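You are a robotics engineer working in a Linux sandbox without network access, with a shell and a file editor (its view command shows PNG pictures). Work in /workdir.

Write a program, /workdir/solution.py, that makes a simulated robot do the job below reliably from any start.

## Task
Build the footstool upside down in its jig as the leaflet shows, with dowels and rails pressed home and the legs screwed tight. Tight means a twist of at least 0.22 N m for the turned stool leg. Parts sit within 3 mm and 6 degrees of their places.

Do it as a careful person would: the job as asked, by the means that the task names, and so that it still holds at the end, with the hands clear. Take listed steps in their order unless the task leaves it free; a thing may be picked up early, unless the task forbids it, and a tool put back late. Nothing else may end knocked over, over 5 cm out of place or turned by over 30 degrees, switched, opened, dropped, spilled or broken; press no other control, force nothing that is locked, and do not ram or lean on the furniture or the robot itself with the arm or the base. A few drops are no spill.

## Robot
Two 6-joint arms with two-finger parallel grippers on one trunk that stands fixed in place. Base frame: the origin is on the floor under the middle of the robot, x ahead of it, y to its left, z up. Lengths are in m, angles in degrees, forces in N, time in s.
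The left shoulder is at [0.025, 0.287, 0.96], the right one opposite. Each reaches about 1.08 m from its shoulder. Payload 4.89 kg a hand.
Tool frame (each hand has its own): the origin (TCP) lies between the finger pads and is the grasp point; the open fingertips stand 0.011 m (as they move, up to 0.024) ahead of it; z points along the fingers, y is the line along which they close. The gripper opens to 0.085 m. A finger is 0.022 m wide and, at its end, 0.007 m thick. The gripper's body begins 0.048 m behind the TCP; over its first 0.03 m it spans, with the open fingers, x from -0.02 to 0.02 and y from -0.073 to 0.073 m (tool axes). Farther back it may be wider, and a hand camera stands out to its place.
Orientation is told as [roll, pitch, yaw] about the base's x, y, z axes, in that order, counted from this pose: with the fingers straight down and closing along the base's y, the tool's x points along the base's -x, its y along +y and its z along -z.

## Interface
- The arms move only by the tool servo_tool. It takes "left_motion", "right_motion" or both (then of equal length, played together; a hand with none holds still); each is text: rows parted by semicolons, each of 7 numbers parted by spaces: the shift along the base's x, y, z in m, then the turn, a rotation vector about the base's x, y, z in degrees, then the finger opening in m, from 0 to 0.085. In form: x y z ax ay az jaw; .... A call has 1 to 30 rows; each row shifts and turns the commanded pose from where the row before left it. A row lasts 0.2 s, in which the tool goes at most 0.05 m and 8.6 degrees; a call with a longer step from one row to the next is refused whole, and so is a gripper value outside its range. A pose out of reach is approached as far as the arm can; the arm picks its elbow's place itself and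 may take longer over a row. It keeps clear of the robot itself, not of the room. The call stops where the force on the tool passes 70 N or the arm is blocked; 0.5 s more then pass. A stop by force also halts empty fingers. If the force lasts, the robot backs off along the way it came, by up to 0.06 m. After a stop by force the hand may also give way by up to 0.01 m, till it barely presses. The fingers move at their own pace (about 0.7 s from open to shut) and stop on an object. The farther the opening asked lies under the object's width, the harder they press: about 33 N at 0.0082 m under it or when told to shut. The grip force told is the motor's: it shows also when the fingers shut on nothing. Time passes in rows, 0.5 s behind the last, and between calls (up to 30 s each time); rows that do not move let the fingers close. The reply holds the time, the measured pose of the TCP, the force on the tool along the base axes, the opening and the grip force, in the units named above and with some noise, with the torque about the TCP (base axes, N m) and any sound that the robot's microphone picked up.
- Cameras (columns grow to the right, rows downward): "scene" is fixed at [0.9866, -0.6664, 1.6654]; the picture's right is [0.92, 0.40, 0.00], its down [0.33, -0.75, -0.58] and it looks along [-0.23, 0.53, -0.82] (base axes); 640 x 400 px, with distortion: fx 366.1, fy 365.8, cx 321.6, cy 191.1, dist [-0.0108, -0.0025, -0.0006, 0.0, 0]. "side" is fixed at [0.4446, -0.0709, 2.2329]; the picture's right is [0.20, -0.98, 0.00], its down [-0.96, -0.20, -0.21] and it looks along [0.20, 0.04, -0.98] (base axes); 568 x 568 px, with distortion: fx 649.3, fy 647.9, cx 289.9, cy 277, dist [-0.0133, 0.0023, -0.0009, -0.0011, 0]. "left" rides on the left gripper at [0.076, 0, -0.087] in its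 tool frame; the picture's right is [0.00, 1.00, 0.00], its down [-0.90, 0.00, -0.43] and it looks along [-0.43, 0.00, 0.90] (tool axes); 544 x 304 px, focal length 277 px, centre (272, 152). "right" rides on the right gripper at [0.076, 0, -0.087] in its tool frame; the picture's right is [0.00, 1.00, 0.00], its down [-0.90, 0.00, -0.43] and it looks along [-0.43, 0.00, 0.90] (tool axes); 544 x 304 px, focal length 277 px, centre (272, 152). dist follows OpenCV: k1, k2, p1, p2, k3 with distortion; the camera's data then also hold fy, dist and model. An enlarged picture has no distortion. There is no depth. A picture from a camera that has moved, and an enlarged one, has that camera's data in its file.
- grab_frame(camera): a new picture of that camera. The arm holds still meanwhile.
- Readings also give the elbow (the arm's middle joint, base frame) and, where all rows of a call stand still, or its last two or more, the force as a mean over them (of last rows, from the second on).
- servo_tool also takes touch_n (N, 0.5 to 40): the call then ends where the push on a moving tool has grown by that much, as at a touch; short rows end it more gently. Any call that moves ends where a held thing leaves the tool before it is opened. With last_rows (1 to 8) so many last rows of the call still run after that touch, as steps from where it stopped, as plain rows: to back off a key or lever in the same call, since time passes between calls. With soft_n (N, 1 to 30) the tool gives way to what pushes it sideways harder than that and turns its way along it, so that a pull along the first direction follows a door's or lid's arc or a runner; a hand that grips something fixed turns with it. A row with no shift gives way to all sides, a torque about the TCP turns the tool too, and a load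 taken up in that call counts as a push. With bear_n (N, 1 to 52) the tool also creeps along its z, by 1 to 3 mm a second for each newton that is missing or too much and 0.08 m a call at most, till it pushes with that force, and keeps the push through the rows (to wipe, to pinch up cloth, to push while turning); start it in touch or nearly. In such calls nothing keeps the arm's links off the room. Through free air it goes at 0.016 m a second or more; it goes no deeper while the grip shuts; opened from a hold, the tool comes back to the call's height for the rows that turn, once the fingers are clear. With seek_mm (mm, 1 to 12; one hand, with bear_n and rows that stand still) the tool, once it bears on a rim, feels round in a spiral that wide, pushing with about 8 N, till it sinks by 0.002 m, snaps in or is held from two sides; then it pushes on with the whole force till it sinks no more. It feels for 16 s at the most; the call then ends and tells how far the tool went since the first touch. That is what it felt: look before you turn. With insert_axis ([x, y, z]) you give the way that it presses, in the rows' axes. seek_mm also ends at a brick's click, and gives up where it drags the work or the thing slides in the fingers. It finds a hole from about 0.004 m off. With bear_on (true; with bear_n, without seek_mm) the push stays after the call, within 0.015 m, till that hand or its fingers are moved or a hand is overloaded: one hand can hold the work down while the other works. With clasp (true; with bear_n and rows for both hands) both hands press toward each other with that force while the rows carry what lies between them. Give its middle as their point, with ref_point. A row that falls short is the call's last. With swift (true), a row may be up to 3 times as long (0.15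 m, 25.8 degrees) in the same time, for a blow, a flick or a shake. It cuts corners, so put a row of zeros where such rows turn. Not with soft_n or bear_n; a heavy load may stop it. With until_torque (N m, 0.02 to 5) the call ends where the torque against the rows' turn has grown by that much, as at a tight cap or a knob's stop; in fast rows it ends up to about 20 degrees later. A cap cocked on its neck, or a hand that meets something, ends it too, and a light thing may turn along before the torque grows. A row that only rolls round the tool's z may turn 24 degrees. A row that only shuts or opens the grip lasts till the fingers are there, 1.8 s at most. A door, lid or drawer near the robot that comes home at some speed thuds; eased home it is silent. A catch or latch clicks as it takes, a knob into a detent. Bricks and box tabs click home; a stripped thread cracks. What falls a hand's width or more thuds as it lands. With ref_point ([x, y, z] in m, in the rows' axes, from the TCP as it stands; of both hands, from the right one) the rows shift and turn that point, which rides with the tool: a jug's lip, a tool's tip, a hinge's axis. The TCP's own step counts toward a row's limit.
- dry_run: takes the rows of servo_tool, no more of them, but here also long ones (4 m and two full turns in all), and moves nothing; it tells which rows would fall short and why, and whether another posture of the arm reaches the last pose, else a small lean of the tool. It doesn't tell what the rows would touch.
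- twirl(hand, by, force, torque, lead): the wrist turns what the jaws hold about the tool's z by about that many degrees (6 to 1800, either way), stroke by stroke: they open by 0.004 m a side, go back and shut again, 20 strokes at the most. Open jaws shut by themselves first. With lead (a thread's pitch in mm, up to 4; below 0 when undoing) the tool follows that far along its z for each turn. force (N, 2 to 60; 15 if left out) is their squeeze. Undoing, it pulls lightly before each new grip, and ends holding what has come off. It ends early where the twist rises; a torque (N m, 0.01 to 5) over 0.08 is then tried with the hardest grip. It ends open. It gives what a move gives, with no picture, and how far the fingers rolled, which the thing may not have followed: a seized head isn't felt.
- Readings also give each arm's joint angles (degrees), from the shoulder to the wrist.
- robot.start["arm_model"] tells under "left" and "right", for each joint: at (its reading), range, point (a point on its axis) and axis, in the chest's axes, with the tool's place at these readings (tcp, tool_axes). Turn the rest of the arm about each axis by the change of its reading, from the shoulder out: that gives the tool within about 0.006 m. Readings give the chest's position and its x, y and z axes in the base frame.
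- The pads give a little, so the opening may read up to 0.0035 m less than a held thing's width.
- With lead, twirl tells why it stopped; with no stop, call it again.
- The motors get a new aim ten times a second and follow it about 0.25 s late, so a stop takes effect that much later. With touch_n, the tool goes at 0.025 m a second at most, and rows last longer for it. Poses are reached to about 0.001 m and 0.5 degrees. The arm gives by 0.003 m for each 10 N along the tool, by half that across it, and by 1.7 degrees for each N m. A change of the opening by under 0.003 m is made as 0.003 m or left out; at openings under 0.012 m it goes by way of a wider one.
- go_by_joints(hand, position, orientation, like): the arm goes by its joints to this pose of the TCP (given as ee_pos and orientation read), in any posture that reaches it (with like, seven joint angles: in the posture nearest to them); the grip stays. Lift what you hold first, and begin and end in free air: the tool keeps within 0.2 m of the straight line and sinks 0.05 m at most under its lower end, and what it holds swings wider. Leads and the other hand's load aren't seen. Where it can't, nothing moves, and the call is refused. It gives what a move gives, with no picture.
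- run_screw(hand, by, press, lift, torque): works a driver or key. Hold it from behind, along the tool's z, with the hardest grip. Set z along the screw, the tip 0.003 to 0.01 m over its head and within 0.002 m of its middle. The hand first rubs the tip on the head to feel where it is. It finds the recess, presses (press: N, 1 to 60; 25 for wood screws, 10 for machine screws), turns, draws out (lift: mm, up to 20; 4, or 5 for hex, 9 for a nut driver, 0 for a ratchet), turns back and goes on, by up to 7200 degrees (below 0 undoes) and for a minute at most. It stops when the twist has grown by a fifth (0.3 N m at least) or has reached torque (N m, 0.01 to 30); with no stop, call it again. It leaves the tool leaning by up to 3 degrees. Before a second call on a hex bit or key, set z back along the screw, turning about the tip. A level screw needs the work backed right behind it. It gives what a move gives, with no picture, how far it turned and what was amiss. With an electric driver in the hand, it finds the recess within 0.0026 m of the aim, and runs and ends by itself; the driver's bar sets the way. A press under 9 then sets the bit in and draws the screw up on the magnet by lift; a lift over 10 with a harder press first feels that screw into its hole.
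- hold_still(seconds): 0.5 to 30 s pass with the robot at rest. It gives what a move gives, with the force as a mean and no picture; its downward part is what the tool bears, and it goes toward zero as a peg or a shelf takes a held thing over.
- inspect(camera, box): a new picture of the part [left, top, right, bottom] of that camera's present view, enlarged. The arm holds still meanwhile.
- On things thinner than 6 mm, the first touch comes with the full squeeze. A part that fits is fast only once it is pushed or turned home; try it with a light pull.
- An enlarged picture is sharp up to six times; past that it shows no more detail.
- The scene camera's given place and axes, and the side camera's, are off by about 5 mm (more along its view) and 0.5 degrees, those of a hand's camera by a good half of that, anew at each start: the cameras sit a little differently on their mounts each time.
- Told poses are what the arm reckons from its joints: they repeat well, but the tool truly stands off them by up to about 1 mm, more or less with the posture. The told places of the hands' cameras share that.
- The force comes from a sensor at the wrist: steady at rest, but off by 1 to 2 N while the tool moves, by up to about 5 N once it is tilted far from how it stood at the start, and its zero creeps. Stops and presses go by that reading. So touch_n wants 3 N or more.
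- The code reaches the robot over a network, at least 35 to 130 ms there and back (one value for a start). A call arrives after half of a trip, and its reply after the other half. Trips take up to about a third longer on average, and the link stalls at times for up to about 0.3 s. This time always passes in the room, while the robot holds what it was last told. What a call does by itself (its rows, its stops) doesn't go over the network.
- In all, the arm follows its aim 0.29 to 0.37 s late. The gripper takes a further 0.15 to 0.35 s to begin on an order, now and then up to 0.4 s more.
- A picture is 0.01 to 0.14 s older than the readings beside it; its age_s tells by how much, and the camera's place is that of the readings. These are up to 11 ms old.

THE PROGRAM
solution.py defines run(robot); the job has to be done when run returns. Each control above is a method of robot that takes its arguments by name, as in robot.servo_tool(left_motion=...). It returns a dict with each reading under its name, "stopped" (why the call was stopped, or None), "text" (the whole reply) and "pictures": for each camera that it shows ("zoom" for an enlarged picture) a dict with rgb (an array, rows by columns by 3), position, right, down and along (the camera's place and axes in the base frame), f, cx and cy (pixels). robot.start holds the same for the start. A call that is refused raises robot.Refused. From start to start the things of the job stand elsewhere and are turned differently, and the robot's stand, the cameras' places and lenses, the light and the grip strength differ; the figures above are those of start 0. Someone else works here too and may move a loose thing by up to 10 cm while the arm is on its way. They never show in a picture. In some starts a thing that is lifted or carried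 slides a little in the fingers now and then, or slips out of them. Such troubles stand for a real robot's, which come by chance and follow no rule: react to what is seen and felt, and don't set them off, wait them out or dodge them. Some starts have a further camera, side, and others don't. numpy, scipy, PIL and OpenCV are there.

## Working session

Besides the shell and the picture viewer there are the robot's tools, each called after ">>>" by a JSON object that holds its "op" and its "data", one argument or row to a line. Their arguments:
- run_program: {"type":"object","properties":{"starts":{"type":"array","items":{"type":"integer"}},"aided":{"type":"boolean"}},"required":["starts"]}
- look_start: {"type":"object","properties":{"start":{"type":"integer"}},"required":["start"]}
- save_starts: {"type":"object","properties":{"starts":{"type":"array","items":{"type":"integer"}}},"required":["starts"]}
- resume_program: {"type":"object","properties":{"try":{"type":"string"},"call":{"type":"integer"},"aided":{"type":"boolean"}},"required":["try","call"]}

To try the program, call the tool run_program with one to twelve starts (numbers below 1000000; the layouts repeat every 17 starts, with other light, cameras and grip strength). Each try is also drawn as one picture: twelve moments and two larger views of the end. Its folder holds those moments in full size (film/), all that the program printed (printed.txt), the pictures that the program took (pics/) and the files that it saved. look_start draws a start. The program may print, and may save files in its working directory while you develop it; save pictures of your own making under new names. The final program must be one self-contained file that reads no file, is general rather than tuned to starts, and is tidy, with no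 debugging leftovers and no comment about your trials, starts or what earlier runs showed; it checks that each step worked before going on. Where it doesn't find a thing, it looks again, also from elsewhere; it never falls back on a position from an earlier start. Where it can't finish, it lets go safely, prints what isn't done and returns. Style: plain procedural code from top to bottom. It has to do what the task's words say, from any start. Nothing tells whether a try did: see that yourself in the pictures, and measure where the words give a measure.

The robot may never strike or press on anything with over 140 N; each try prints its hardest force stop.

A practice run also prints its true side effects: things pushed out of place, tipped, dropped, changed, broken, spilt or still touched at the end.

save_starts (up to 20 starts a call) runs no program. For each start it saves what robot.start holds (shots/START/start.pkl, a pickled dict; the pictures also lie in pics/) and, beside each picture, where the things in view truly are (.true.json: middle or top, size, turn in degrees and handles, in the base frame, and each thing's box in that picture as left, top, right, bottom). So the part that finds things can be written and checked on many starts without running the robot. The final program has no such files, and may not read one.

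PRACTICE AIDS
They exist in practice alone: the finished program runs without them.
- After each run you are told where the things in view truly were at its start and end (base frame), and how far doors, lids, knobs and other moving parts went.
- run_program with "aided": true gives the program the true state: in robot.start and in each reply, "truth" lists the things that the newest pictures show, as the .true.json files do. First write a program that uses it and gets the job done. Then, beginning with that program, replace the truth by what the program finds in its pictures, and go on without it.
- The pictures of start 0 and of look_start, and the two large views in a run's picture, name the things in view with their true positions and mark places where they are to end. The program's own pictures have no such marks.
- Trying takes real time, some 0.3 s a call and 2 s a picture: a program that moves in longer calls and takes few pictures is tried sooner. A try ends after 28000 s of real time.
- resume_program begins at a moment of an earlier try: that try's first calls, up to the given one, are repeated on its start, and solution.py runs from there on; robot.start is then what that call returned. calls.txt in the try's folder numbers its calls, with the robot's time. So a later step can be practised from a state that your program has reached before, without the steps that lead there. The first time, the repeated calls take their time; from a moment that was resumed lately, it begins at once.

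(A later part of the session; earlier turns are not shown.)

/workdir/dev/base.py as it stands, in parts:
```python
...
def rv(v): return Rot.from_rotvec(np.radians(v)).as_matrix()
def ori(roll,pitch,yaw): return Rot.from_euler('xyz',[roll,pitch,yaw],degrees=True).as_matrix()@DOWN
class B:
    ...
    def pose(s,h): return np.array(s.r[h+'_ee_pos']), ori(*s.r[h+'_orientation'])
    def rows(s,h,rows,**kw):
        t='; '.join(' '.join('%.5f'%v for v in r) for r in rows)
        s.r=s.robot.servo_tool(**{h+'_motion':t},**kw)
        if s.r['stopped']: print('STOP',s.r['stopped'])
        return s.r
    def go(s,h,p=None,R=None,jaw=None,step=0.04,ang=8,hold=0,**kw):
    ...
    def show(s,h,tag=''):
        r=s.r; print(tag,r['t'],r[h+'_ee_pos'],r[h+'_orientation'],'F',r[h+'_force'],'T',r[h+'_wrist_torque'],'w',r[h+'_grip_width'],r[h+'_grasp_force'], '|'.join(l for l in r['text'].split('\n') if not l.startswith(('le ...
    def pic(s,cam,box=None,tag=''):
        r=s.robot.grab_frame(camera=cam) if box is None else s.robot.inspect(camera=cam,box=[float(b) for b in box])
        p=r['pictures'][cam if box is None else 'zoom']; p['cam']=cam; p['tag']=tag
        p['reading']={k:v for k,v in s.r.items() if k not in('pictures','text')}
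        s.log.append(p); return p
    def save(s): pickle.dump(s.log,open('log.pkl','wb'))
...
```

```bash
cd /workdir; grep -n "" runs/008_start17/calls.txt | tail -16 | tr '\n' ';'; cat dev/base.py > solution.py; cat >> solution.py <<'EOF'
def run(robot):
    b=B(robot); h='right'
    b.r=robot.hold_still(seconds=0.5); b.jaw[h]=0; b.show(h,'start')
    S=np.array([0.7205,-0.1010]); 
    b.go(h,jaw=0.05,hold=3); b.go(h,[*S,0.97]); b.pic(h,[172,60,372,262])
    G=np.array([*S,0.931]); tilt=-25
    def at(az):
        R=rv([0,0,az])@ori(0,tilt,0); return G-0.006*R[:,2],R
    b.go(h,*at(65),hold=1)
    for k in range(16):
        b.go(h,jaw=0,hold=3); b.show(h,'shut'); 
        p,R=b.pose(h); ref=(np.r_[S,p[2]]-p).tolist()
        b.rows(h,[[0,0,-0.00002,0,0,-6.5,0]]*20+[[0]*7]*2,ref_point=ref,until_torque=0.15); b.show(h,'  turned')
        if b.r['stopped']:
            b.rows(h,[[0]*7]*3); b.show(h,'  rest')
            for j in range(14):
                p,R=b.pose(h); ref=(np.r_[S,p[2]]-p).tolist()
                b.rows(h,[[0,0,0,0,0,-2,0]]+[[0]*7]*3,ref_point=ref); b.show(h,'    t')
                if abs(b.r['right_wrist_torque'][2])>0.5: break
            break
        b.go(h,jaw=0.045,hold=3); G[2]-=0.00045
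        b.go(h,*at(0)); b.go(h,*at(65),hold=1)
    b.go(h,jaw=0.05,hold=3); b.go(h,[*S,0.97],ori(0,0,0)); b.pic(h,[172,60,372,262])
    b.save()
EOF
```

```text
27:27 43.2 s servo_tool;28:28 43.3 s grab_frame;29:29 49.4 s servo_tool;30:30 49.4 s grab_frame;31:31 102.1 s twirl;32:32 102.2 s grab_frame;33:33 102.2 s inspect;34:34 156.4 s twirl;35:35 156.5 s grab_frame;36:36 156.6 s inspect;37:37 169.3 s twirl;38:38 169.3 s grab_frame;39:39 169.4 s inspect;40:40 181.6 s twirl;41:41 181.6 s grab_frame;42:42 181.7 s inspect;
```

>>> {"op": "resume_program", "data": {
  "try": "008_start17",
  "call": 30,
  "aided": true
}}

```text
start 17: the program ran to its end; ended at 170 s after 50 calls; force stops 0; side effects: none; picture: runs/009_start17/film.png
truly, at the start (base frame, m): bored corner block middle [0.696, -0.213, 0.756], turned -109.0 degrees; bored corner block middle [0.826, -0.496, 0.756], turned 15.0 degrees; bored corner block middle [0.825, -0.207, 0.756], turned -57.0 degrees; bored corner block middle [0.819, -0.302, 0.756], turned 3.0 degrees; fluted dowel middle [0.674, -0.41, 0.755], turned 54.0 degrees; fluted dowel middle [0.647, -0.135, 0.755], turned -28.0 degrees; fluted dowel middle [0.981, -0.067, 0.755], turned 131.0 degrees; fluted dowel middle [0.643, -0.181, 0.755], turned -101.0 degrees; fluted dowel middle [0.858, -0.346, 0.755], turned 30.0 degrees; fluted dowel middle [0.967, -0.474, 0.755], turned -118.0 degrees; fluted dowel middle [0.735, -0.293, 0.755], turned -112.0 degrees; fluted dowel middle [0.687, -0.494, 0.755], turned -7.0 degrees; long stool rail middle [0.83, 0.389, 0.757], turned -174.0 degrees; long stool rail middle [0.808, 0.328, 0.757], turned -1.0 degrees; short stool rail middle [0.767, 0.22, 0.757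], turned -95.0 degrees; short stool rail middle [0.848, 0.275, 0.757], turned -95.0 degrees
truly, at the end (base frame, m): bored corner block middle [0.696, -0.213, 0.756], turned -109.0 degrees; bored corner block middle [0.826, -0.496, 0.756], turned 15.0 degrees; bored corner block middle [0.825, -0.207, 0.756], turned -57.0 degrees; bored corner block middle [0.718, -0.104, 0.774], turned 136.0 degrees; fluted dowel middle [0.674, -0.41, 0.755], turned 54.0 degrees; fluted dowel middle [0.647, -0.135, 0.755], turned -28.0 degrees; fluted dowel middle [0.981, -0.067, 0.755], turned 131.0 degrees; fluted dowel middle [0.643, -0.181, 0.755], turned -101.0 degrees; fluted dowel middle [0.858, -0.346, 0.755], turned 30.0 degrees; fluted dowel middle [0.967, -0.474, 0.755], turned -118.0 degrees; fluted dowel middle [0.735, -0.293, 0.755], turned -112.0 degrees; fluted dowel middle [0.687, -0.494, 0.755], turned -7.0 degrees; long stool rail middle [0.83, 0.389, 0.757], turned -174.0 degrees; long stool rail middle [0.808, 0.328, 0.757], turned -1.0 degrees; short stool rail middle [0.767, 0.22, 0.757], turned -95.0 degrees; short stool rail middle [0.848, 0.275, 0.757], turned -95.0 degrees
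0.15, 0.05] w 0.0288 28.8 
  turned 113.1 [0.719, -0.0985, 0.9351] [0.1, -25.0, -64.6] F [0.2, -1.3, 0.8] T [0.18, 0.07, 0.01] w 0.0288 28.9 
shut 122.1 [0.7196, -0.1039, 0.935] [0.0, -25.1, 64.8] F [0.0, 0.3, -0.5] T [0.05, 0.1, 0.06] w 0.0292 28.8 
  turned 128.4 [0.7192, -0.0986, 0.9345] [0.1, -24.9, -65.2] F [-1.2, -1.4, 0.8] T [0.27, 0.0, 0.03] w 0.0292 29.3 
shut 138.4 [0.7192, -0.1033, 0.9336] [0.0, -25.1, 65.2] F [2.5, 0.0, 0.9] T [-0.13, 0.26, 0.09] w 0.0292 28.1 
STOP stopped in row 12 (right hand): the torque grew by the amount asked; the commanded pose is now the measured one
  turned 143.7 [0.7179, -0.1007, 0.9331] [0.1, -25.1, -7.7] F [1.5, -1.8, 0.4] T [0.2, 0.18, 0.02] w 0.0292 28.8 stopped in row 12 (right hand): the torque grew by the amount asked; the commanded pose is now the measured one
  rest 145.0 [0.7179, -0.1008, 0.9331] [0.2, -25.1, -7.7] F [1.5, -1.3, 0.1] T [0.19, 0.19, 0.04] w 0.0292 29.0 
    t 146.5 [0.7179, -0.1007, 0.9331] [0.2, -25.1, -9.7] F [1.5, -1.7, -0.4] T [0.19, 0.19, 0.07] w 0.0292 28.9 
    t 148.0 [0.7179, -0.1006, 0.9331] [0.2, -25.1, -11.7] F [1.0, -1.5, 0.1] T [0.15, 0.16, 0.05] w 0.0292 28.8 
    t 149.4 [0.7179, -0.1005, 0.9331] [0.2, -25.1, -13.8] F [1.1, -1.9, -0.6] T [0.22, 0.1, 0.07] w 0.0292 29.7 
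    t 150.9 [0.718, -0.1004, 0.9331] [0.2, -25.1, -15.8] F [1.1, -2.0, 0.0] T [0.22, 0.14, 0.09] w 0.0292 29.2 
    t 152.4 [0.718, -0.1003, 0.9331] [0.2, -25.1, -17.8] F [1.1, -1.5, 0.3] T [0.18, 0.18, 0.06] w 0.0292 29.1 
    t 153.9 [0.7181, -0.1003, 0.9331] [0.2, -25.1, -19.9] F [0.4, -1.7, 0.3] T [0.22, 0.1, 0.09] w 0.0292 28.9 
    t 155.4 [0.7181, -0.1002, 0.9331] [0.2, -25.1, -21.6] F [1.8, -1.3, 0.7] T [0.21, 0.24, 0.04] w 0.0292 29.1 
    t 156.9 [0.7181, -0.1, 0.9331] [0.2, -25.1, -23.6] F [1.2, -1.7, 0.4] T [0.2, 0.2, 0.04] w 0.0292 29.0 
    t 158.4 [0.7181, -0.0999, 0.933] [0.1, -25.0, -25.6] F [1.2, -2.2, 0.7] T [0.24, 0.21, 0.06] w 0.0292 28.5 
    t 159.9 [0.7182, -0.0999, 0.933] [0.1, -25.0, -27.5] F [0.8, -2.1, 1.3] T [0.28, 0.19, 0.07] w 0.0292 29.0 
    t 161.4 [0.7182, -0.0998, 0.933] [0.1, -25.0, -29.6] F [0.4, -2.4, 0.3] T [0.27, 0.09, 0.09] w 0.0292 28.9 
    t 162.9 [0.7183, -0.0997, 0.933] [0.1, -25.0, -31.6] F [0.7, -1.7, 0.3] T [0.21, 0.13, 0.04] w 0.0292 28.2 
    t 164.3 [0.7183, -0.0997, 0.933] [0.1, -25.0, -33.7] F [1.7, -2.0, 0.6] T [0.28, 0.26, 0.04] w 0.0292 28.6 
    t 165.9 [0.7184, -0.0996, 0.933] [0.1, -25.0, -35.7] F [0.3, -2.3, 0.5] T [0.28, 0.1, 0.08] w 0.0292 29.4
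```

```bash
cd /workdir; cut -c1-170 runs/009_*/printed.txt | grep -v '^shut' | head -20
```

```text
start 50.5 [0.7182, -0.1013, 0.93] [0.1, 0.1, -0.1] F [1.0, 2.1, -0.2] T [-0.16, 0.16, 0.01] w 0.0288 28.6 
  turned 66.2 [0.7194, -0.0994, 0.9356] [0.0, -25.0, -64.9] F [-0.6, -2.0, 0.7] T [0.21, 0.08, 0.01] w 0.0292 28.3 
  turned 81.3 [0.7196, -0.0992, 0.9355] [0.1, -24.8, -65.2] F [0.3, -1.8, -0.1] T [0.29, 0.16, -0.05] w 0.0292 28.8 
  turned 96.3 [0.7192, -0.0979, 0.9346] [0.4, -24.7, -65.0] F [-0.3, -2.1, 0.6] T [0.22, 0.0, 0.0] w 0.0288 29.0 
  turned 113.1 [0.719, -0.0985, 0.9351] [0.1, -25.0, -64.6] F [0.2, -1.3, 0.8] T [0.18, 0.07, 0.01] w 0.0288 28.9 
  turned 128.4 [0.7192, -0.0986, 0.9345] [0.1, -24.9, -65.2] F [-1.2, -1.4, 0.8] T [0.27, 0.0, 0.03] w 0.0292 29.3 
STOP stopped in row 12 (right hand): the torque grew by the amount asked; the commanded pose is now the measured one
  turned 143.7 [0.7179, -0.1007, 0.9331] [0.1, -25.1, -7.7] F [1.5, -1.8, 0.4] T [0.2, 0.18, 0.02] w 0.0292 28.8 stopped in row 12 (right hand): the torque grew by the am
  rest 145.0 [0.7179, -0.1008, 0.9331] [0.2, -25.1, -7.7] F [1.5, -1.3, 0.1] T [0.19, 0.19, 0.04] w 0.0292 29.0 
    t 146.5 [0.7179, -0.1007, 0.9331] [0.2, -25.1, -9.7] F [1.5, -1.7, -0.4] T [0.19, 0.19, 0.07] w 0.0292 28.9 
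    t 148.0 [0.7179, -0.1006, 0.9331] [0.2, -25.1, -11.7] F [1.0, -1.5, 0.1] T [0.15, 0.16, 0.05] w 0.0292 28.8 
    t 149.4 [0.7179, -0.1005, 0.9331] [0.2, -25.1, -13.8] F [1.1, -1.9, -0.6] T [0.22, 0.1, 0.07] w 0.0292 29.7 
    t 150.9 [0.718, -0.1004, 0.9331] [0.2, -25.1, -15.8] F [1.1, -2.0, 0.0] T [0.22, 0.14, 0.09] w 0.0292 29.2 
    t 152.4 [0.718, -0.1003, 0.9331] [0.2, -25.1, -17.8] F [1.1, -1.5, 0.3] T [0.18, 0.18, 0.06] w 0.0292 29.1 
    t 153.9 [0.7181, -0.1003, 0.9331] [0.2, -25.1, -19.9] F [0.4, -1.7, 0.3] T [0.22, 0.1, 0.09] w 0.0292 28.9 
    t 155.4 [0.7181, -0.1002, 0.9331] [0.2, -25.1, -21.6] F [1.8, -1.3, 0.7] T [0.21, 0.24, 0.04] w 0.0292 29.1 
    t 156.9 [0.7181, -0.1, 0.9331] [0.2, -25.1, -23.6] F [1.2, -1.7, 0.4] T [0.2, 0.2, 0.04] w 0.0292 29.0 
    t 158.4 [0.7181, -0.0999, 0.933] [0.1, -25.0, -25.6] F [1.2, -2.2, 0.7] T [0.24, 0.21, 0.06] w 0.0292 28.5 
    t 159.9 [0.7182, -0.0999, 0.933] [0.1, -25.0, -27.5] F [0.8, -2.1, 1.3] T [0.28, 0.19, 0.07] w 0.0292 29.0 
    t 161.4 [0.7182, -0.0998, 0.933] [0.1, -25.0, -29.6] F [0.4, -2.4, 0.3] T [0.27, 0.09, 0.09] w 0.0292 28.9 
```

```bash
cd /workdir
python3 - <<'EOF'
s=open('solution.py').read()
s=s.replace("until_torque=0.15","until_torque=0.25").replace("range(16)","range(14)").replace("b.go(h,jaw=0,hold=3); b.show(h,'shut');","b.go(h,jaw=0,hold=3);")
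s=s.replace("def run(robot):","LOG=open('dbg.txt','w')\ndef print(*a): LOG.write(' '.join(map(str,a))+'\\n'); LOG.flush()\ndef run(robot):")
s=s.replace("            break\n        b.go(h,jaw=0.045","            if k>=10: break\n        b.go(h,jaw=0.045")
s=s.replace("range(14):\n                p,R","range(10):\n                p,R")
s=s.replace("    b.save()","    b.go(h,[*S,0.926]); b.r=robot.twirl(hand=h,by=360,force=20,torque=0.25,lead=1.25); b.show(h,'twirl')\n    b.save()")
open('solution.py','w').write(s)
EOF
```

```text
(no output)
```

>>> {"op": "resume_program", "data": {
  "try": "008_start17",
  "call": 30,
  "aided": true
}}

```text
start 17: the program ran to its end; ended at 259 s after 78 calls; force stops 0; side effects: none; picture: runs/010_start17/film.png
truly, at the start (base frame, m): bored corner block middle [0.696, -0.213, 0.756], turned -109.0 degrees; bored corner block middle [0.826, -0.496, 0.756], turned 15.0 degrees; bored corner block middle [0.825, -0.207, 0.756], turned -57.0 degrees; bored corner block middle [0.819, -0.302, 0.756], turned 3.0 degrees; fluted dowel middle [0.674, -0.41, 0.755], turned 54.0 degrees; fluted dowel middle [0.647, -0.135, 0.755], turned -28.0 degrees; fluted dowel middle [0.981, -0.067, 0.755], turned 131.0 degrees; fluted dowel middle [0.643, -0.181, 0.755], turned -101.0 degrees; fluted dowel middle [0.858, -0.346, 0.755], turned 30.0 degrees; fluted dowel middle [0.967, -0.474, 0.755], turned -118.0 degrees; fluted dowel middle [0.735, -0.293, 0.755], turned -112.0 degrees; fluted dowel middle [0.687, -0.494, 0.755], turned -7.0 degrees; long stool rail middle [0.83, 0.389, 0.757], turned -174.0 degrees; long stool rail middle [0.808, 0.328, 0.757], turned -1.0 degrees; short stool rail middle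 [0.767, 0.22, 0.757], turned -95.0 degrees; short stool rail middle [0.848, 0.275, 0.757], turned -95.0 degrees
truly, at the end (base frame, m): bored corner block middle [0.696, -0.213, 0.756], turned -109.0 degrees; bored corner block middle [0.826, -0.496, 0.756], turned 15.0 degrees; bored corner block middle [0.825, -0.207, 0.756], turned -57.0 degrees; bored corner block middle [0.719, -0.103, 0.773], turned 135.0 degrees; fluted dowel middle [0.674, -0.41, 0.755], turned 54.0 degrees; fluted dowel middle [0.647, -0.135, 0.755], turned -28.0 degrees; fluted dowel middle [0.981, -0.067, 0.755], turned 131.0 degrees; fluted dowel middle [0.643, -0.181, 0.755], turned -101.0 degrees; fluted dowel middle [0.858, -0.346, 0.755], turned 30.0 degrees; fluted dowel middle [0.967, -0.474, 0.755], turned -118.0 degrees; fluted dowel middle [0.735, -0.293, 0.755], turned -112.0 degrees; fluted dowel middle [0.687, -0.494, 0.755], turned -7.0 degrees; long stool rail middle [0.83, 0.389, 0.757], turned -174.0 degrees; long stool rail middle [0.808, 0.328, 0.757], turned -1.0 degrees; short stool rail middle [0.767, 0.22, 0.757], turned -95.0 degrees; short stool rail middle [0.848, 0.275, 0.757], turned -95.0 degrees
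```

```bash
cd /workdir; cut -c1-135 runs/010_*/dbg.txt | head -60; tail -1 runs/010_*/dbg.txt
```

```text
start 50.5 [0.7178, -0.1012, 0.9301] [0.1, 0.1, -0.1] F [1.1, 2.0, 0.1] T [-0.13, 0.17, 0.01] w 0.0288 28.7 
  turned 63.4 [0.7198, -0.0995, 0.9354] [0.1, -25.2, -65.1] F [-0.5, -2.9, -0.2] T [0.32, 0.12, -0.01] w 0.0292 28.8 
  turned 77.6 [0.7196, -0.0997, 0.9354] [0.0, -24.9, -64.8] F [-0.7, -2.0, 0.5] T [0.17, -0.05, 0.04] w 0.0292 28.9 
  turned 92.5 [0.7194, -0.0995, 0.9344] [0.2, -24.8, -65.1] F [0.5, -0.9, -1.2] T [0.3, 0.15, -0.06] w 0.0288 28.8 
  turned 107.9 [0.7188, -0.0986, 0.9344] [0.4, -24.9, -65.1] F [0.6, -2.0, 0.0] T [0.17, 0.14, -0.07] w 0.0288 29.3 
  turned 122.8 [0.7191, -0.0983, 0.9335] [-0.1, -25.1, -64.9] F [-1.3, -2.7, 1.0] T [0.39, 0.01, 0.04] w 0.0292 28.8 
  turned 138.5 [0.7195, -0.0982, 0.9338] [0.3, -25.0, -65.1] F [-0.2, -2.1, 0.9] T [0.29, 0.09, 0.0] w 0.0292 28.6 
  turned 152.6 [0.7191, -0.0994, 0.9329] [0.1, -25.2, -65.2] F [-1.2, -2.5, 0.6] T [0.36, 0.04, -0.02] w 0.0288 29.0 
  turned 167.9 [0.7196, -0.0989, 0.9326] [0.1, -24.9, -65.4] F [-1.4, -1.4, 0.4] T [0.24, -0.03, 0.02] w 0.0288 28.9 
  turned 184.4 [0.7188, -0.098, 0.9321] [0.4, -24.7, -65.0] F [-0.4, -2.8, 1.6] T [0.33, 0.11, 0.0] w 0.0292 29.2 
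  turned 198.7 [0.7197, -0.0987, 0.932] [0.4, -24.8, -65.1] F [0.0, -2.7, 1.0] T [0.33, 0.13, 0.01] w 0.0292 28.7 
  turned 213.6 [0.7195, -0.0985, 0.931] [0.3, -24.9, -64.9] F [-1.1, -0.7, 0.1] T [0.15, -0.02, 0.0] w 0.0292 28.8 
STOP stopped in row 4 (right hand): the torque grew by the amount asked; the commanded pose is now the measured one
  turned 225.0 [0.7192, -0.1029, 0.9318] [0.1, -25.3, 44.7] F [0.4, 1.2, -0.5] T [-0.04, 0.2, -0.23] w 0.0288 28.5 stopped in row 4 (ri
  rest 226.3 [0.7192, -0.1029, 0.9318] [0.1, -25.3, 45.0] F [0.2, 0.5, -0.3] T [0.02, 0.14, -0.16] w 0.0288 28.4 
    t 227.8 [0.7191, -0.1029, 0.9318] [0.1, -25.3, 43.6] F [2.3, -0.8, 0.3] T [0.02, 0.26, 0.37] w 0.0288 28.9 
    t 229.3 [0.719, -0.1026, 0.9318] [0.1, -25.4, 41.6] F [1.9, -0.5, -0.2] T [0.07, 0.21, 0.39] w 0.0288 28.4 
    t 230.8 [0.7189, -0.1026, 0.9318] [0.1, -25.4, 39.8] F [2.2, -0.5, -0.2] T [-0.02, 0.23, 0.44] w 0.0288 28.8 
    t 232.3 [0.7188, -0.1024, 0.9318] [0.1, -25.4, 37.9] F [1.2, -1.0, 0.4] T [0.09, 0.11, 0.47] w 0.0288 28.5 
    t 233.8 [0.7187, -0.1026, 0.9318] [0.1, -25.4, 36.0] F [-0.4, 0.9, 0.0] T [0.08, 0.16, 0.36] w 0.0288 28.8 
    t 235.3 [0.7186, -0.1027, 0.9319] [0.1, -25.5, 34.2] F [0.8, -1.1, -0.4] T [0.06, 0.09, 0.48] w 0.0288 28.7 
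    t 236.8 [0.7186, -0.1024, 0.9318] [0.1, -25.5, 32.0] F [1.9, -0.5, 0.0] T [0.12, 0.1, 0.44] w 0.0292 28.7 
    t 238.3 [0.7191, -0.102, 0.9317] [0.1, -25.5, 30.0] F [3.1, -0.4, 0.2] T [0.1, 0.12, 0.37] w 0.0292 28.4 
    t 239.8 [0.7194, -0.1018, 0.9317] [0.1, -25.5, 28.0] F [2.1, 2.0, 0.8] T [0.11, 0.19, 0.41] w 0.0292 28.4 
    t 241.2 [0.7197, -0.1016, 0.9316] [0.1, -25.6, 26.0] F [1.3, 1.8, 0.7] T [0.11, 0.14, 0.38] w 0.0292 29.5 
twirl 259.0 [0.7205, -0.1009, 0.926] [0.1, 0.2, -7.3] F [0.9, -0.2, 0.7] T [0.02, 0.13, 0.0] w 0.0437 0.1 fingers rolled: 0.0|strokes: 
twirl 259.0 [0.7205, -0.1009, 0.926] [0.1, 0.2, -7.3] F [0.9, -0.2, 0.7] T [0.02, 0.13, 0.0] w 0.0437 0.1 fingers rolled: 0.0|strokes: 2|stopped: the twist at the wrist rose to the torque asked for
```

```bash
cd /workdir
cat > src/10_geometry.py <<'EOF'
"""Builds the footstool upside down in its jig: dowels, rails, corner blocks, legs.

The hand cameras are calibrated on the seat and find every part by fitting its outline in many
pictures. Grips and paths are checked against that model of the bench. While one hand sets a part,
the other one's camera watches from the side. Lengths are in metres, angles in degrees, and poses
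are 4 x 4 matrices in the base frame.
"""
from types import SimpleNamespace

import cv2
import numpy as np
from scipy.spatial.transform import Rotation

HANDS = ("left", "right")
OTHER = {"left": "right", "right": "left"}
UP = np.array([0.0, 0.0, 1.0])
OPEN = 0.085
BENCH_HEIGHT = 0.74

# The kit, in the seat's frame: origin in the middle of its upturned face, y along its length.
SEAT_THICKNESS = 0.018
HOLES = [(a * x, b * y) for x, y in ((0.10, 0.07), (0.04, 0.13)) for a in (1, -1) for b in (1, -1)]
STUDS = [(a * 0.07, b * 0.10) for a in (1, -1) for b in (1, -1)]
STUD_HEIGHT = 0.043
DOWEL_HEIGHT = 0.0175
RAIL_HEIGHT = 0.034
BLOCK_HEIGHT = 0.031
LEG_LENGTH = 0.150
THREAD_PITCH = 0.00125
TIGHT = 0.22

job = SimpleNamespace()


class Trouble(Exception):
    """A step did not work; the hands are cleared and the bench is looked at again."""


# ---------------------------------------------------------------- geometry

def pose(position=(0, 0, 0), turn=(0, 0, 0)):
    """The pose with this position and this rotation vector."""
    result = np.eye(4)
    result[:3, :3] = Rotation.from_rotvec(turn, degrees=True).as_matrix()
    result[:3, 3] = position
    return result


def inverse(frame):
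    return np.linalg.inv(frame)


def apply(frame, points):
    """Points carried by one pose, or by each of a stack of poses."""
    return np.asarray(points) @ np.swapaxes(frame[..., :3, :3], -1, -2) + (
        frame[..., None, :3, 3] if frame.ndim > 2 else frame[:3, 3])


def shifted(frame, by):
    result = frame.copy()
    result[..., :3, 3] += by
    return result


def turned(frame, turn, about):
    return pose(about, turn) @ pose(-np.asarray(about)) @ frame


def turn_between(start, end):
    return Rotation.from_matrix(end[:3, :3] @ start[:3, :3].T).as_rotvec(degrees=True)


def length(vectors):
    return np.linalg.norm(vectors, axis=-1)


def unit(vectors):
    return vectors / np.maximum(length(vectors), 1e-12)[..., None]


def dot(a, b):
    return np.sum(a * b, axis=-1)


def circle(count):
    """Unit vectors spread evenly round the z axis."""
    angles = np.arange(count) * 2 * np.pi / count
    return np.stack([np.cos(angles), np.sin(angles), 0 * angles], axis=1)


def grid(*axes):
    return np.stack(np.meshgrid(*axes, indexing="ij"), axis=-1).reshape(-1, len(axes))


# ---------------------------------------------------------------- shapes

# A shape's solid is bounded by planes with these normals. Its edges are rows of a point, the
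# edge's direction and the normals of the two faces that meet there.
FACETS = np.vstack([circle(16), unit(circle(16) + UP), unit(circle(16) - UP), UP, -UP])


def line_edges(start, end, face, other_face, spacing):
    count = max(3, int(length(end - start) / spacing))
    return [[start + (end - start) * (k + 0.5) / count, unit(end - start), face, other_face]
            for k in range(count)]


def ring_edges(middle, radius, face, other_face, count=20):
    """A level ring; the faces' normals are given as (outward, upward)."""
    return [[middle + radius * out, np.cross(UP, out), unit(face[0] * out + face[1] * UP),
             unit(other_face[0] * out + other_face[1] * UP)] for out in circle(count)]


def bore_edges(middle, radius, chamfer, side=1):
    """The two rims of a chamfered hole in a face that looks up (side 1) or down (side -1)."""
    middle = np.array(middle, dtype=float)
    return (ring_edges(middle, radius + chamfer, (0, side), (0, side), 12)
            + ring_edges(middle - side * chamfer * UP, radius, (-1, side), (-1, side)))


def make_shape(corners, edges, profile=()):
    corners = np.array(corners)
    return SimpleNamespace(corners=corners, radius=length(corners).max(), edges=np.array(edges),
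                           bounds=(corners @ FACETS.T).max(axis=0), profile=np.array(profile))


def prism(outline, low, high, spacing=0.006, marks=()):
    """An upright prism over a counter-clockwise outline, with further edges on its faces."""
    ring = np.array([[x, y, 0.0] for x, y in outline])
    following = np.roll(ring, -1, axis=0)
    sides = unit(np.cross(following - ring, UP))
    edges = list(marks)
    for a, b, side, before in zip(ring, following, sides, np.roll(sides, 1, axis=0)):
        edges += line_edges(a + high * UP, b + high * UP, UP, side, spacing)
        edges += line_edges(a + low * UP, b + low * UP, -UP, side, spacing)
        if side @ before < 0.8:
            edges += line_edges(a + low * UP, a + high * UP, side, before, 0.005)
    return make_shape(np.vstack([ring + low * UP, ring + high * UP]), edges)


def box(x, y, z, spacing=0.006, marks=()):
    outline = [(x / 2, y / 2), (-x / 2, y / 2), (-x / 2, -y / 2), (x / 2, -y / 2)]
    return prism(outline, -z / 2, z / 2, spacing, marks)


def lathe(outline, spacing, marks=()):
    """A turned shape from (height, radius) pairs; its profile holds these and their normals."""
    heights, radii = np.array(outline).T
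    along = np.arange(heights[0] + spacing / 2, heights[-1], spacing)
    slope = (np.interp(along + 0.0003, heights, radii) - np.interp(along - 0.0003, heights, radii)) / 0.0006
    normals = unit(np.stack([np.ones_like(slope), -slope], axis=1))
    edges = (ring_edges(heights[0] * UP, radii[0], (0, -1), normals[0])
             + ring_edges(heights[-1] * UP, radii[-1], (0, 1), normals[-1]) + list(marks))
    corners = np.vstack([radius * circle(16) + height * UP for height, radius in outline])
    return make_shape(corners, edges, np.column_stack([along, np.interp(along, heights, radii), normals]))


def rail(size, holes):
    marks = [edge for x in (-holes, holes) for edge in bore_edges((x, 0, -RAIL_HEIGHT / 2), 0.0052, 0.001, -1)]
    return box(size, 0.02, RAIL_HEIGHT, 0.008, marks)


def seat():
    outline = [np.sign(circle(4)[k] + circle(4)[(k + 1) % 4])[:2] * (0.108, 0.138) + 0.012 * out[:2]
               for k in range(4) for out in np.roll(circle(16), -4 * k, axis=0)[:5]]
    marks = [edge for x, y in HOLES for edge in bore_edges((x, y, 0), 0.0051, 0.0012)]
    return prism(outline, -SEAT_THICKNESS, 0, 0.008, marks)


SHAPES = {
    "seat": seat(),
    "stud": lathe([(-STUD_HEIGHT / 2, 0.004), (STUD_HEIGHT / 2, 0.004)], 0.003),
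    "stop": box(0.018, 0.044, 0.012),
    "dowel holder": box(0.076, 0.150, 0.025, 0.008, [
        edge for x, y in grid((-0.0185, 0.0185), np.arange(-1.5, 2) * 0.037)
        for edge in ring_edges(np.array([x, y, 0.0125]), 0.0055, (0, 1), (0, 1), 8)]),
    "leg holder": box(0.274, 0.060, 0.014, 0.008),
    "peg": lathe([(-0.005, 0.0033), (0.005, 0.0033)], 0.003),
    "leaflet": box(0.297, 0.420, 0.004, 0.012),
    "dowel": lathe([(-0.015, 0.004), (-0.0135, 0.005), (0.0135, 0.005), (0.015, 0.004)], 0.0015),
    "long rail": rail(0.280, 0.07),
    "short rail": rail(0.179, 0.04),
    "block": prism([(-0.042, -0.0135), (0.042, -0.0135), (0.007, 0.0215), (-0.007, 0.0215)],
                   -BLOCK_HEIGHT / 2, BLOCK_HEIGHT / 2, 0.004,
                   [edge for side in (1, -1)
                    for edge in bore_edges((0, 0, side * BLOCK_HEIGHT / 2), 0.0048, 0.001, side)]),
    "leg": lathe([(height / 1000 - LEG_LENGTH / 2, radius / 1000) for height, radius in (
        (0, 15.5), (3, 16.8), (8, 17.2), (17, 17.2), (21, 16.2), (26, 14.0), (31, 15.1), (38, 16.9),
        (46, 17.3), (55, 17.4), (118, 14.0), (128, 13.3), (136, 14.5), (143, 14.7), (150, 12.5))], 0.003),
}
PARTS = {"dowel": 8, "long rail": 2, "short rail": 2, "block": 4, "leg": 4}


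def new_thing(kind, frame):
    return SimpleNamespace(kind=kind, shape=SHAPES[kind], pose=frame, fixed=kind not in PARTS, score=1.0)


def distance(thing, points):
    """How far points lie outside a thing; negative inside it."""
    return (apply(inverse(thing.pose), points) @ FACETS.T - thing.shape.bounds).max(axis=-1)


def hidden(points, eye, things):
    """Which points cannot be seen from the eye because one of the things is in the way."""
    result = np.zeros(len(points), dtype=bool)
    rays = points - eye
    for thing in things:
        to_middle = thing.pose[:3, 3] - eye
        share = np.clip(rays @ to_middle / dot(rays, rays), 0, 1)
        near = np.flatnonzero(length(share[:, None] * rays - to_middle) < thing.shape.radius)
        if len(near):
            room = thing.shape.bounds - 0.0003 - FACETS @ apply(inverse(thing.pose), eye)
            speed = rays[near] @ thing.pose[:3, :3] @ FACETS.T + 1e-12
            enter = np.where(speed < 0, room / speed, 0).max(axis=1)
            leave = np.where(speed > 0, room / speed, 1 - 0.001 / length(rays[near])[:, None]).min(axis=1)
            result[near] |= enter < leave
    return result


EOF
cat > src/20_robot.py <<'EOF'
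# ---------------------------------------------------------------- the robot's body

BASE = {"left": np.array([0.06, 0.42, 0.96]), "right": np.array([0.06, -0.42, 0.96])}
MIRROR = {"left": -1, "right": 1}
UPPER_ARM, FOREARM, WRIST_OFFSET, WRIST, TOOL = 0.425, 0.392, 0.134, 0.100, 0.242
JOINT_RANGE = np.radians([[-100, -85, 9, 15, 25, -171], [100, 108, 158, 255, 155, 171]])
CAMERA = pose((0.0764, 0, -0.0866), (0, -25.5, 0)) @ pose(turn=(0, 0, 90))
FINGERS_DOWN = pose(turn=(0, 180, 0))


def arm_layout(hand, joints):
    """The tool's poses, and points along the arm's links, for rows of joint angles in radians."""
    swing, shoulder, elbow, pitch, tilt, roll = np.asarray(joints).T[..., None]
    side = MIRROR[hand]
    ahead = np.cos(swing) * (1, 0, 0) + np.sin(swing) * (0, side, 0)
    inward = side * np.cross(UP, ahead)
    lean = shoulder + elbow - pitch
    wrist_axis = np.cos(lean) * ahead - np.sin(lean) * UP
    z = np.cos(tilt) * inward - np.sin(tilt) * (np.cos(lean) * UP + np.sin(lean) * ahead)
    x = -np.cos(roll) * wrist_axis - side * np.sin(roll) * np.cross(z, wrist_axis)
    at_elbow = BASE[hand] + UPPER_ARM * (np.sin(shoulder) * ahead + np.cos(shoulder) * UP)
    at_wrist = at_elbow + FOREARM * (np.sin(shoulder + elbow) * ahead + np.cos(shoulder + elbow) * UP)
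    at_hand = at_wrist + WRIST_OFFSET * inward + WRIST * wrist_axis
    tools = np.zeros(x.shape[:-1] + (4, 4))
    tools[..., :3, :] = np.stack([x, np.cross(z, x), z, at_hand + TOOL * z], axis=-1)
    tools[..., 3, 3] = 1
    links = [(BASE[hand] + 0.138 * inward, at_elbow + 0.138 * inward, 0.065, 7),
             (at_elbow, at_wrist, 0.052, 9),
             (at_wrist - 0.03 * inward, at_wrist + 0.06 * inward, 0.05, 3),
             (at_hand - 0.13 * wrist_axis, at_hand - 0.05 * wrist_axis, 0.048, 3),
             (at_hand - 0.03 * z, at_hand + 0.06 * z, 0.047, 3)]
    centres = np.stack([a + (b - a) * k for a, b, _, count in links for k in np.linspace(0, 1, count)], axis=-2)
    return tools, centres, np.concatenate([[radius] * count for _, _, radius, count in links])


def solve_arm(hand, tools):
    """Joint angles for a stack of tool poses, with the elbow up, and which of them can be reached."""
    side, z = MIRROR[hand], tools[..., :3, 2]
    at_hand = tools[..., :3, 3] - TOOL * z - BASE[hand]
    swing = (np.arctan2(side * at_hand[..., 1], at_hand[..., 0])
             - np.arcsin(np.minimum(WRIST_OFFSET / length(at_hand[..., :2]), 1)))
    ahead = np.stack([np.cos(swing), side * np.sin(swing), 0 * swing], axis=-1)
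    tilt = np.arccos(np.clip(side * dot(z, np.cross(UP, ahead)), -1, 1))
    lean = np.arctan2(-dot(z, ahead), -z[..., 2])
    out, high = dot(at_hand, ahead) - WRIST * np.cos(lean), at_hand[..., 2] + WRIST * np.sin(lean)
    elbow = np.arccos(np.clip((out ** 2 + high ** 2 - UPPER_ARM ** 2 - FOREARM ** 2)
                              / (2 * UPPER_ARM * FOREARM), -1, 1))
    shoulder = np.arctan2(out, high) - np.arctan2(FOREARM * np.sin(elbow), UPPER_ARM + FOREARM * np.cos(elbow))
    wrist_axis = np.cos(lean)[..., None] * ahead - np.sin(lean)[..., None] * UP
    x = tools[..., :3, 0]
    roll = np.arctan2(-side * dot(x, np.cross(z, wrist_axis)), -dot(x, wrist_axis))
    joints = np.stack([swing, shoulder, elbow, shoulder + elbow - lean, tilt, roll], axis=-1)
    return joints, np.all((joints > JOINT_RANGE[0]) & (joints < JOINT_RANGE[1]), axis=-1)


def fingertip(opening):
    """How far the fingertips stand ahead of the TCP."""
    return np.sqrt(0.057 ** 2 - (opening / 2 - 0.0054) ** 2) - 0.0327


def packed(low, high, radius):
    """Balls (x, y, z, radius) that fill a box, and its corners as points."""
    axes = [np.linspace(a + radius, b - radius, int(np.ceil(max(b - a - 2 * radius, 0) / (1.5 * radius) - 0.01)) + 1)
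            for a, b in zip(low, high)]
    return np.vstack([grid(*axes, [radius]), grid(*zip(low, high), [0])])


def gripper_balls(opening, pads=True):
    """The gripper as balls in its tool frame."""
    y, tip = opening / 2, fingertip(opening)
    elbow = np.array([0, 0.056 + 0.1 * opening, -0.064 - 0.27 * opening, 0.009])
    knuckle = np.array([0, y + 0.024, tip - 0.048, 0.009])
    finger = [packed((-0.018, y + 0.002, tip - 0.056), (0.018, y + 0.018, tip - 0.039), 0.008),
              np.linspace(knuckle, elbow, 5),
              grid((-0.011, 0.011), [(y + 0.02) / 2], [(tip - 0.135) / 2], [0.009])]
    if pads:
        finger += [packed((-0.011, y, tip - 0.0375), (0.011, y + 0.007, tip), 0.0035),
                   packed((-0.0105, y + 0.003, tip - 0.04), (0.0105, y + 0.013, tip - 0.007), 0.005)]
    finger = np.vstack(finger)
    return np.vstack([finger, finger * (1, -1, 1, 1),
                      [(0, 0, -0.066, 0.02), (0, 0.02, -0.072, 0.022), (0, -0.02, -0.072, 0.022)],
                      grid([0], (-0.025, 0.025), [-0.09], [0.021]), grid([0], [0], (-0.125, -0.15), [0.042]),
                      packed((-0.054, -0.018, -0.124), (-0.03, 0.018, -0.082), 0.012),
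                      [(0.082, 0, -0.1, 0.021), (0.055, 0, -0.115, 0.01)]])


def robot_balls(hand):
    """One arm with its gripper, where it is now, as balls in the base frame."""
    _, centres, radii = arm_layout(hand, joints_now(hand))
    balls = gripper_balls(job.reading[hand + "_grip_width"])
    return np.vstack([centres, apply(tool_now(hand), balls[:, :3])]), np.concatenate([radii, balls[:, 3]])


def clearance(centres, radii, things, limit=0.05):
    """For each row of balls, the least gap between them and the things, up to the limit."""
    flat, sizes = centres.reshape(-1, 3), np.broadcast_to(radii, centres.shape[:-1]).ravel()
    gaps = np.full(len(flat), limit)
    for thing in things:
        corners = apply(thing.pose, thing.shape.corners)
        near = np.flatnonzero(flat[:, 2] - sizes < corners[:, 2].max() + limit)
        outside = np.maximum(corners.min(axis=0) - flat[near], flat[near] - corners.max(axis=0)).max(axis=1)
        near = near[outside - sizes[near] < limit]
        gaps[near] = np.minimum(gaps[near], distance(thing, flat[near]) - sizes[near])
    return gaps.reshape(centres.shape[:-1]).min(axis=-1)


def bench_clearance(centres, radii):
    """For each row of balls, the least gap between them and the bench top."""
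    ahead_of_bench = job.bench_front - centres[..., 0]
    return (np.maximum(centres[..., 2] - job.bench_z, ahead_of_bench) - radii).min(axis=-1)


def arm_clearance(hand, joints, opening, things, load=None, other_arm=True):
    """For rows of joint angles, how clear the arm, its gripper and a load (balls) are of everything."""
    tools, links, link_radii = arm_layout(hand, joints)
    balls = gripper_balls(opening) if load is None else np.vstack([gripper_balls(opening), load])
    centres = np.concatenate([links, apply(tools, balls[:, :3])], axis=1)
    radii = np.concatenate([link_radii + 0.008, balls[:, 3]])
    gaps = np.minimum(clearance(centres, radii, things), bench_clearance(centres, radii))
    big = radii > 0.0085
    big[len(radii) - (0 if load is None else len(load))::4] = True
    in_hand = big & (np.arange(len(radii)) >= len(link_radii))
    own = length(centres[:, in_hand, None] - links[:, None, :17]) - radii[in_hand, None] - link_radii[:17]
    gaps = np.minimum(gaps, own.min(axis=(1, 2)))
    if other_arm:
        theirs, sizes = robot_balls(OTHER[hand])
        theirs, sizes = theirs[sizes > 0.0075], sizes[sizes > 0.0075]
        apart = length(centres[:, big, None] - theirs) - radii[big, None] - sizes
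        gaps = np.minimum(gaps, apart.min(axis=(1, 2)) - 0.03)
    return gaps


# ---------------------------------------------------------------- moving

def tool_now(hand):
    frame = pose(job.reading[hand + "_ee_pos"])
    frame[:3, :3] = Rotation.from_euler("xyz", job.reading[hand + "_orientation"], degrees=True).as_matrix()
    return frame @ FINGERS_DOWN


def joints_now(hand):
    return solve_arm(hand, tool_now(hand))[0]


def force_now(hand):
    return np.array(job.reading[hand + "_force"])


def send(hand, steps, **options):
    """Plays rows of shift and turn, and tells why they were stopped, if they were."""
    for first in range(0, len(steps), 30):
        rows = "; ".join(" ".join(f"{value:.6f}" for value in (*step, job.opening[hand]))
                         for step in steps[first:first + 30])
        job.reading = job.robot.servo_tool(**{hand + "_motion": rows}, **options)
        job.heard += [line for line in job.reading["text"].splitlines() if line.startswith("heard")]
        stopped = job.reading["stopped"]
        if stopped and "left the tool" in stopped:
            raise Trouble("the part slipped out of the fingers")
        if stopped:
            return stopped
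    return None


def still(rows):
    return [np.zeros(6)] * rows


def steps_through(tools, stride=0.035, swing=7.5):
    """Rows that lead straight from each pose to the next."""
    steps = []
    for start, end in zip(tools, tools[1:]):
        step = np.concatenate([end[:3, 3] - start[:3, 3], turn_between(start, end)])
        count = int(max(length(step[:3]) / stride, length(step[3:]) / swing)) + 1
        steps += [step / count] * count
    return steps


def move(hand, tool, stride=0.02, **options):
    """Moves the tool straight to a pose."""
    return send(hand, steps_through([tool_now(hand), tool], stride) + still(1), **options)


def set_opening(hand, opening):
    job.opening[hand] = opening
    send(hand, still(3))


def between(hand, start, end, stride):
    """Joint angles evenly along a joint-space line, with the tool about a stride apart."""
    tools = arm_layout(hand, np.linspace(start, end, 9))[0]
    travel = length(np.diff(tools[:, :3, 3], axis=0)).max() / stride
    swing = max(length(turn_between(a, b)) for a, b in zip(tools, tools[1:])) / (stride * 220)
    return np.linspace(start, end, int(8 * max(travel, swing)) + 2)


def raised(hand, joints, rise):
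    """Joint angles with the tool higher, and drawn in as far as the arm's reach needs."""
    tool = arm_layout(hand, joints)[0]
    inward = unit((BASE[hand] - tool[:3, 3]) * (1, 1, 0))
    options, reached = solve_arm(hand, np.array([shifted(tool, rise * UP + k * inward)
                                                 for k in np.arange(0, 0.2, 0.01)]))
    return options[reached.argmax()] if reached.any() else joints


def find_path(hand, start, goal, things, load=None):
    """The corners of a clear path in joint space, or None. A load stays low and over the bench."""
    opening = max(job.opening[hand], job.reading[hand + "_grip_width"])
    ends = arm_layout(hand, [start, goal])[0][:, :3, 3]
    end_gaps = arm_clearance(hand, [start, goal], opening, things, load)
    rises = (0, 0.03, 0.06, 0.1, 0.15, 0.21, 0.28)
    lifted = {(k, rise): raised(hand, end, rise) if rise else end
              for k, end in enumerate((start, goal)) for rise in rises}
    routes = [[start, lifted[0, a], lifted[1, b], goal] for a, b in sorted(grid(rises, rises).tolist(), key=sum)]
    chance = np.random.default_rng(len(things))
    for _ in range(150):
        first, last = lifted[0, chance.choice(rises[:5])], lifted[1, chance.choice(rises[:5])]
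        detour = np.clip((first + last) / 2 + chance.normal(0, (0.15, 0.15, 0.3, 0.3, 0.2, 0.6)), *JOINT_RANGE)
        routes.append([start, first, detour, last, goal])
    routes = [[corner for k, corner in enumerate(route) if k == 0 or np.any(corner != route[k - 1])]
              for route in routes]
    verdicts = {}

    def leg_is_clear(a, b, margin):
        key = a.tobytes(), b.tobytes()
        if key not in verdicts:
            joints = between(hand, a, b, 0.012)
            tools = arm_layout(hand, joints)[0]
            allowed = (end_gaps - 0.002 + 0.1 * length(tools[:, None, :3, 3] - ends)).min(axis=1)
            verdicts[key] = arm_clearance(hand, joints, opening, things, load), allowed, tools
        gaps, allowed, tools = verdicts[key]
        over_bench = load is None or apply(tools, load[:, :3].mean(axis=0)[None])[..., 0].min() > min(
            job.bench_front + 0.06, ends[:, 0].min() - 0.03)
        return over_bench and np.all(gaps >= np.minimum(allowed, margin))

    for margin in (0.025, 0.01):
        for route in routes:
            if all(leg_is_clear(a, b, margin) for a, b in zip(route, route[1:])):
                return route
    return None


def travel(hand, tool, load=None):
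    """Takes the tool to a pose by a clear path."""
    goal, reached = solve_arm(hand, tool)
    route = find_path(hand, joints_now(hand), goal, job.things, load) if reached else None
    if route is None:
        raise Trouble(f"the {hand} arm has no clear way")
    steps = []
    for a, b in zip(route, route[1:]):
        steps += steps_through(arm_layout(hand, between(hand, a, b, 0.03))[0]) + still(1)
    stopped = send(hand, steps)
    if stopped or length(tool_now(hand)[:3, 3] - tool[:3, 3]) > 0.01:
        raise Trouble(f"the {hand} arm did not get through: {stopped}")


def aim_camera(hand, eyes, target, line=0.3):
    """Takes the camera to the first of the places that it can reach, looking at the target."""
    here = joints_now(hand)
    for eye in eyes:
        along = unit(np.asarray(target) - eye)
        right = unit(np.cross((1, 0, 0.01), along))
        camera = pose(eye)
        camera[:3, :3] = np.column_stack([right, np.cross(along, right), along])
        rolls = np.arange(-180, 180, 15)
        tools = np.array([camera @ pose(turn=(0, 0, roll)) @ pose(turn=(-6, 0, 0)) @ inverse(CAMERA)
                          for roll in rolls])
        joints, reached = solve_arm(hand, tools)
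        cost = length(joints - here) * 0.3 + line * np.abs(np.sin(np.radians(rolls))) + np.abs(joints[:, 4] - np.pi / 2)
        reached &= arm_clearance(hand, joints, job.opening[hand], job.things) > 0.02
        if reached.any():
            travel(hand, tools[np.where(reached, cost, np.inf).argmin()])
            return True
    return False


EOF
cat > dev/t1.py <<'EOF'
import pickle
exec(open('src/10_geometry.py').read()); exec(open('src/20_robot.py').read())
L=pickle.load(open('runs/006_start0/log.pkl','rb'))
for p in L[::4]:
    job.reading=p['reading']
    for h in HANDS:
        q=joints_now(h); t=np.delete(job.reading[h+'_joint angles'],2)
        T=arm_layout(h,q)[0]
        if h==p['cam']:
            C=np.eye(4); C[:3]=np.column_stack([p['right'],p['down'],p['along'],p['position']]); D=inverse(tool_now(h)@CAMERA)@C
            print(h,(np.degrees(q)-t).round(1),abs(T-tool_now(h)).max().round(5),(D[:3,3]*1000).round(1),turn_between(np.eye(4),D).round(2))
print(len(gripper_balls(0.03)),{k:len(s.edges) for k,s in SHAPES.items()})
EOF
python3 dev/t1.py
```

```text
left [-0.  -0.   0.1  0.1  0.   0.1] 0.0 [-0.9  0.8 -1.2] [-0.09 -0.08 -0.01]
left [ 0.   0.   0.   0.  -0.1  0. ] 0.0 [-0.4 -0.4 -1.5] [-0.02 -0.15  0.02]
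left [0. 0. 0. 0. 0. 0.] 0.0 [-0.1 -1.3  0.6] [ 0.09 -0.03  0.11]
left [0. 0. 0. 0. 0. 0.] 0.0 [-0.1 -1.3  0.6] [ 0.09 -0.03  0.11]
left [0. 0. 0. 0. 0. 0.] 0.0 [-0.1 -1.3  0.6] [ 0.09 -0.03  0.11]
right [-0.  -0.1  0.1  0.1  0.   0.1] 0.0 [-0.7  0.2  0.5] [-0.04 -0.07 -0.1 ]
left [   0.    28.7   -6.   202.4   23.8 -180.3] 0.0 [ 0.4 -0.7  0.3] [0.12 0.   0.08]
right [ 0.   0.  -0.  -0.1 -0.   0. ] 0.0 [-0.1  1.1 -0.5] [-0.06 -0.01 -0.1 ]
right [-0.1  0.  -0.1 -0.1  0.  -0.1] 0.0 [-0.5 -0.4  0.5] [-0.11 -0.12 -0.  ]
181 {'seat': 596, 'stud': 40, 'stop': 52, 'dowel holder': 192, 'leg holder': 176, 'peg': 40, 'leaflet': 248, 'dowel': 40, 'long rail': 240, 'short rail': 188, 'block': 184, 'leg': 40}
```

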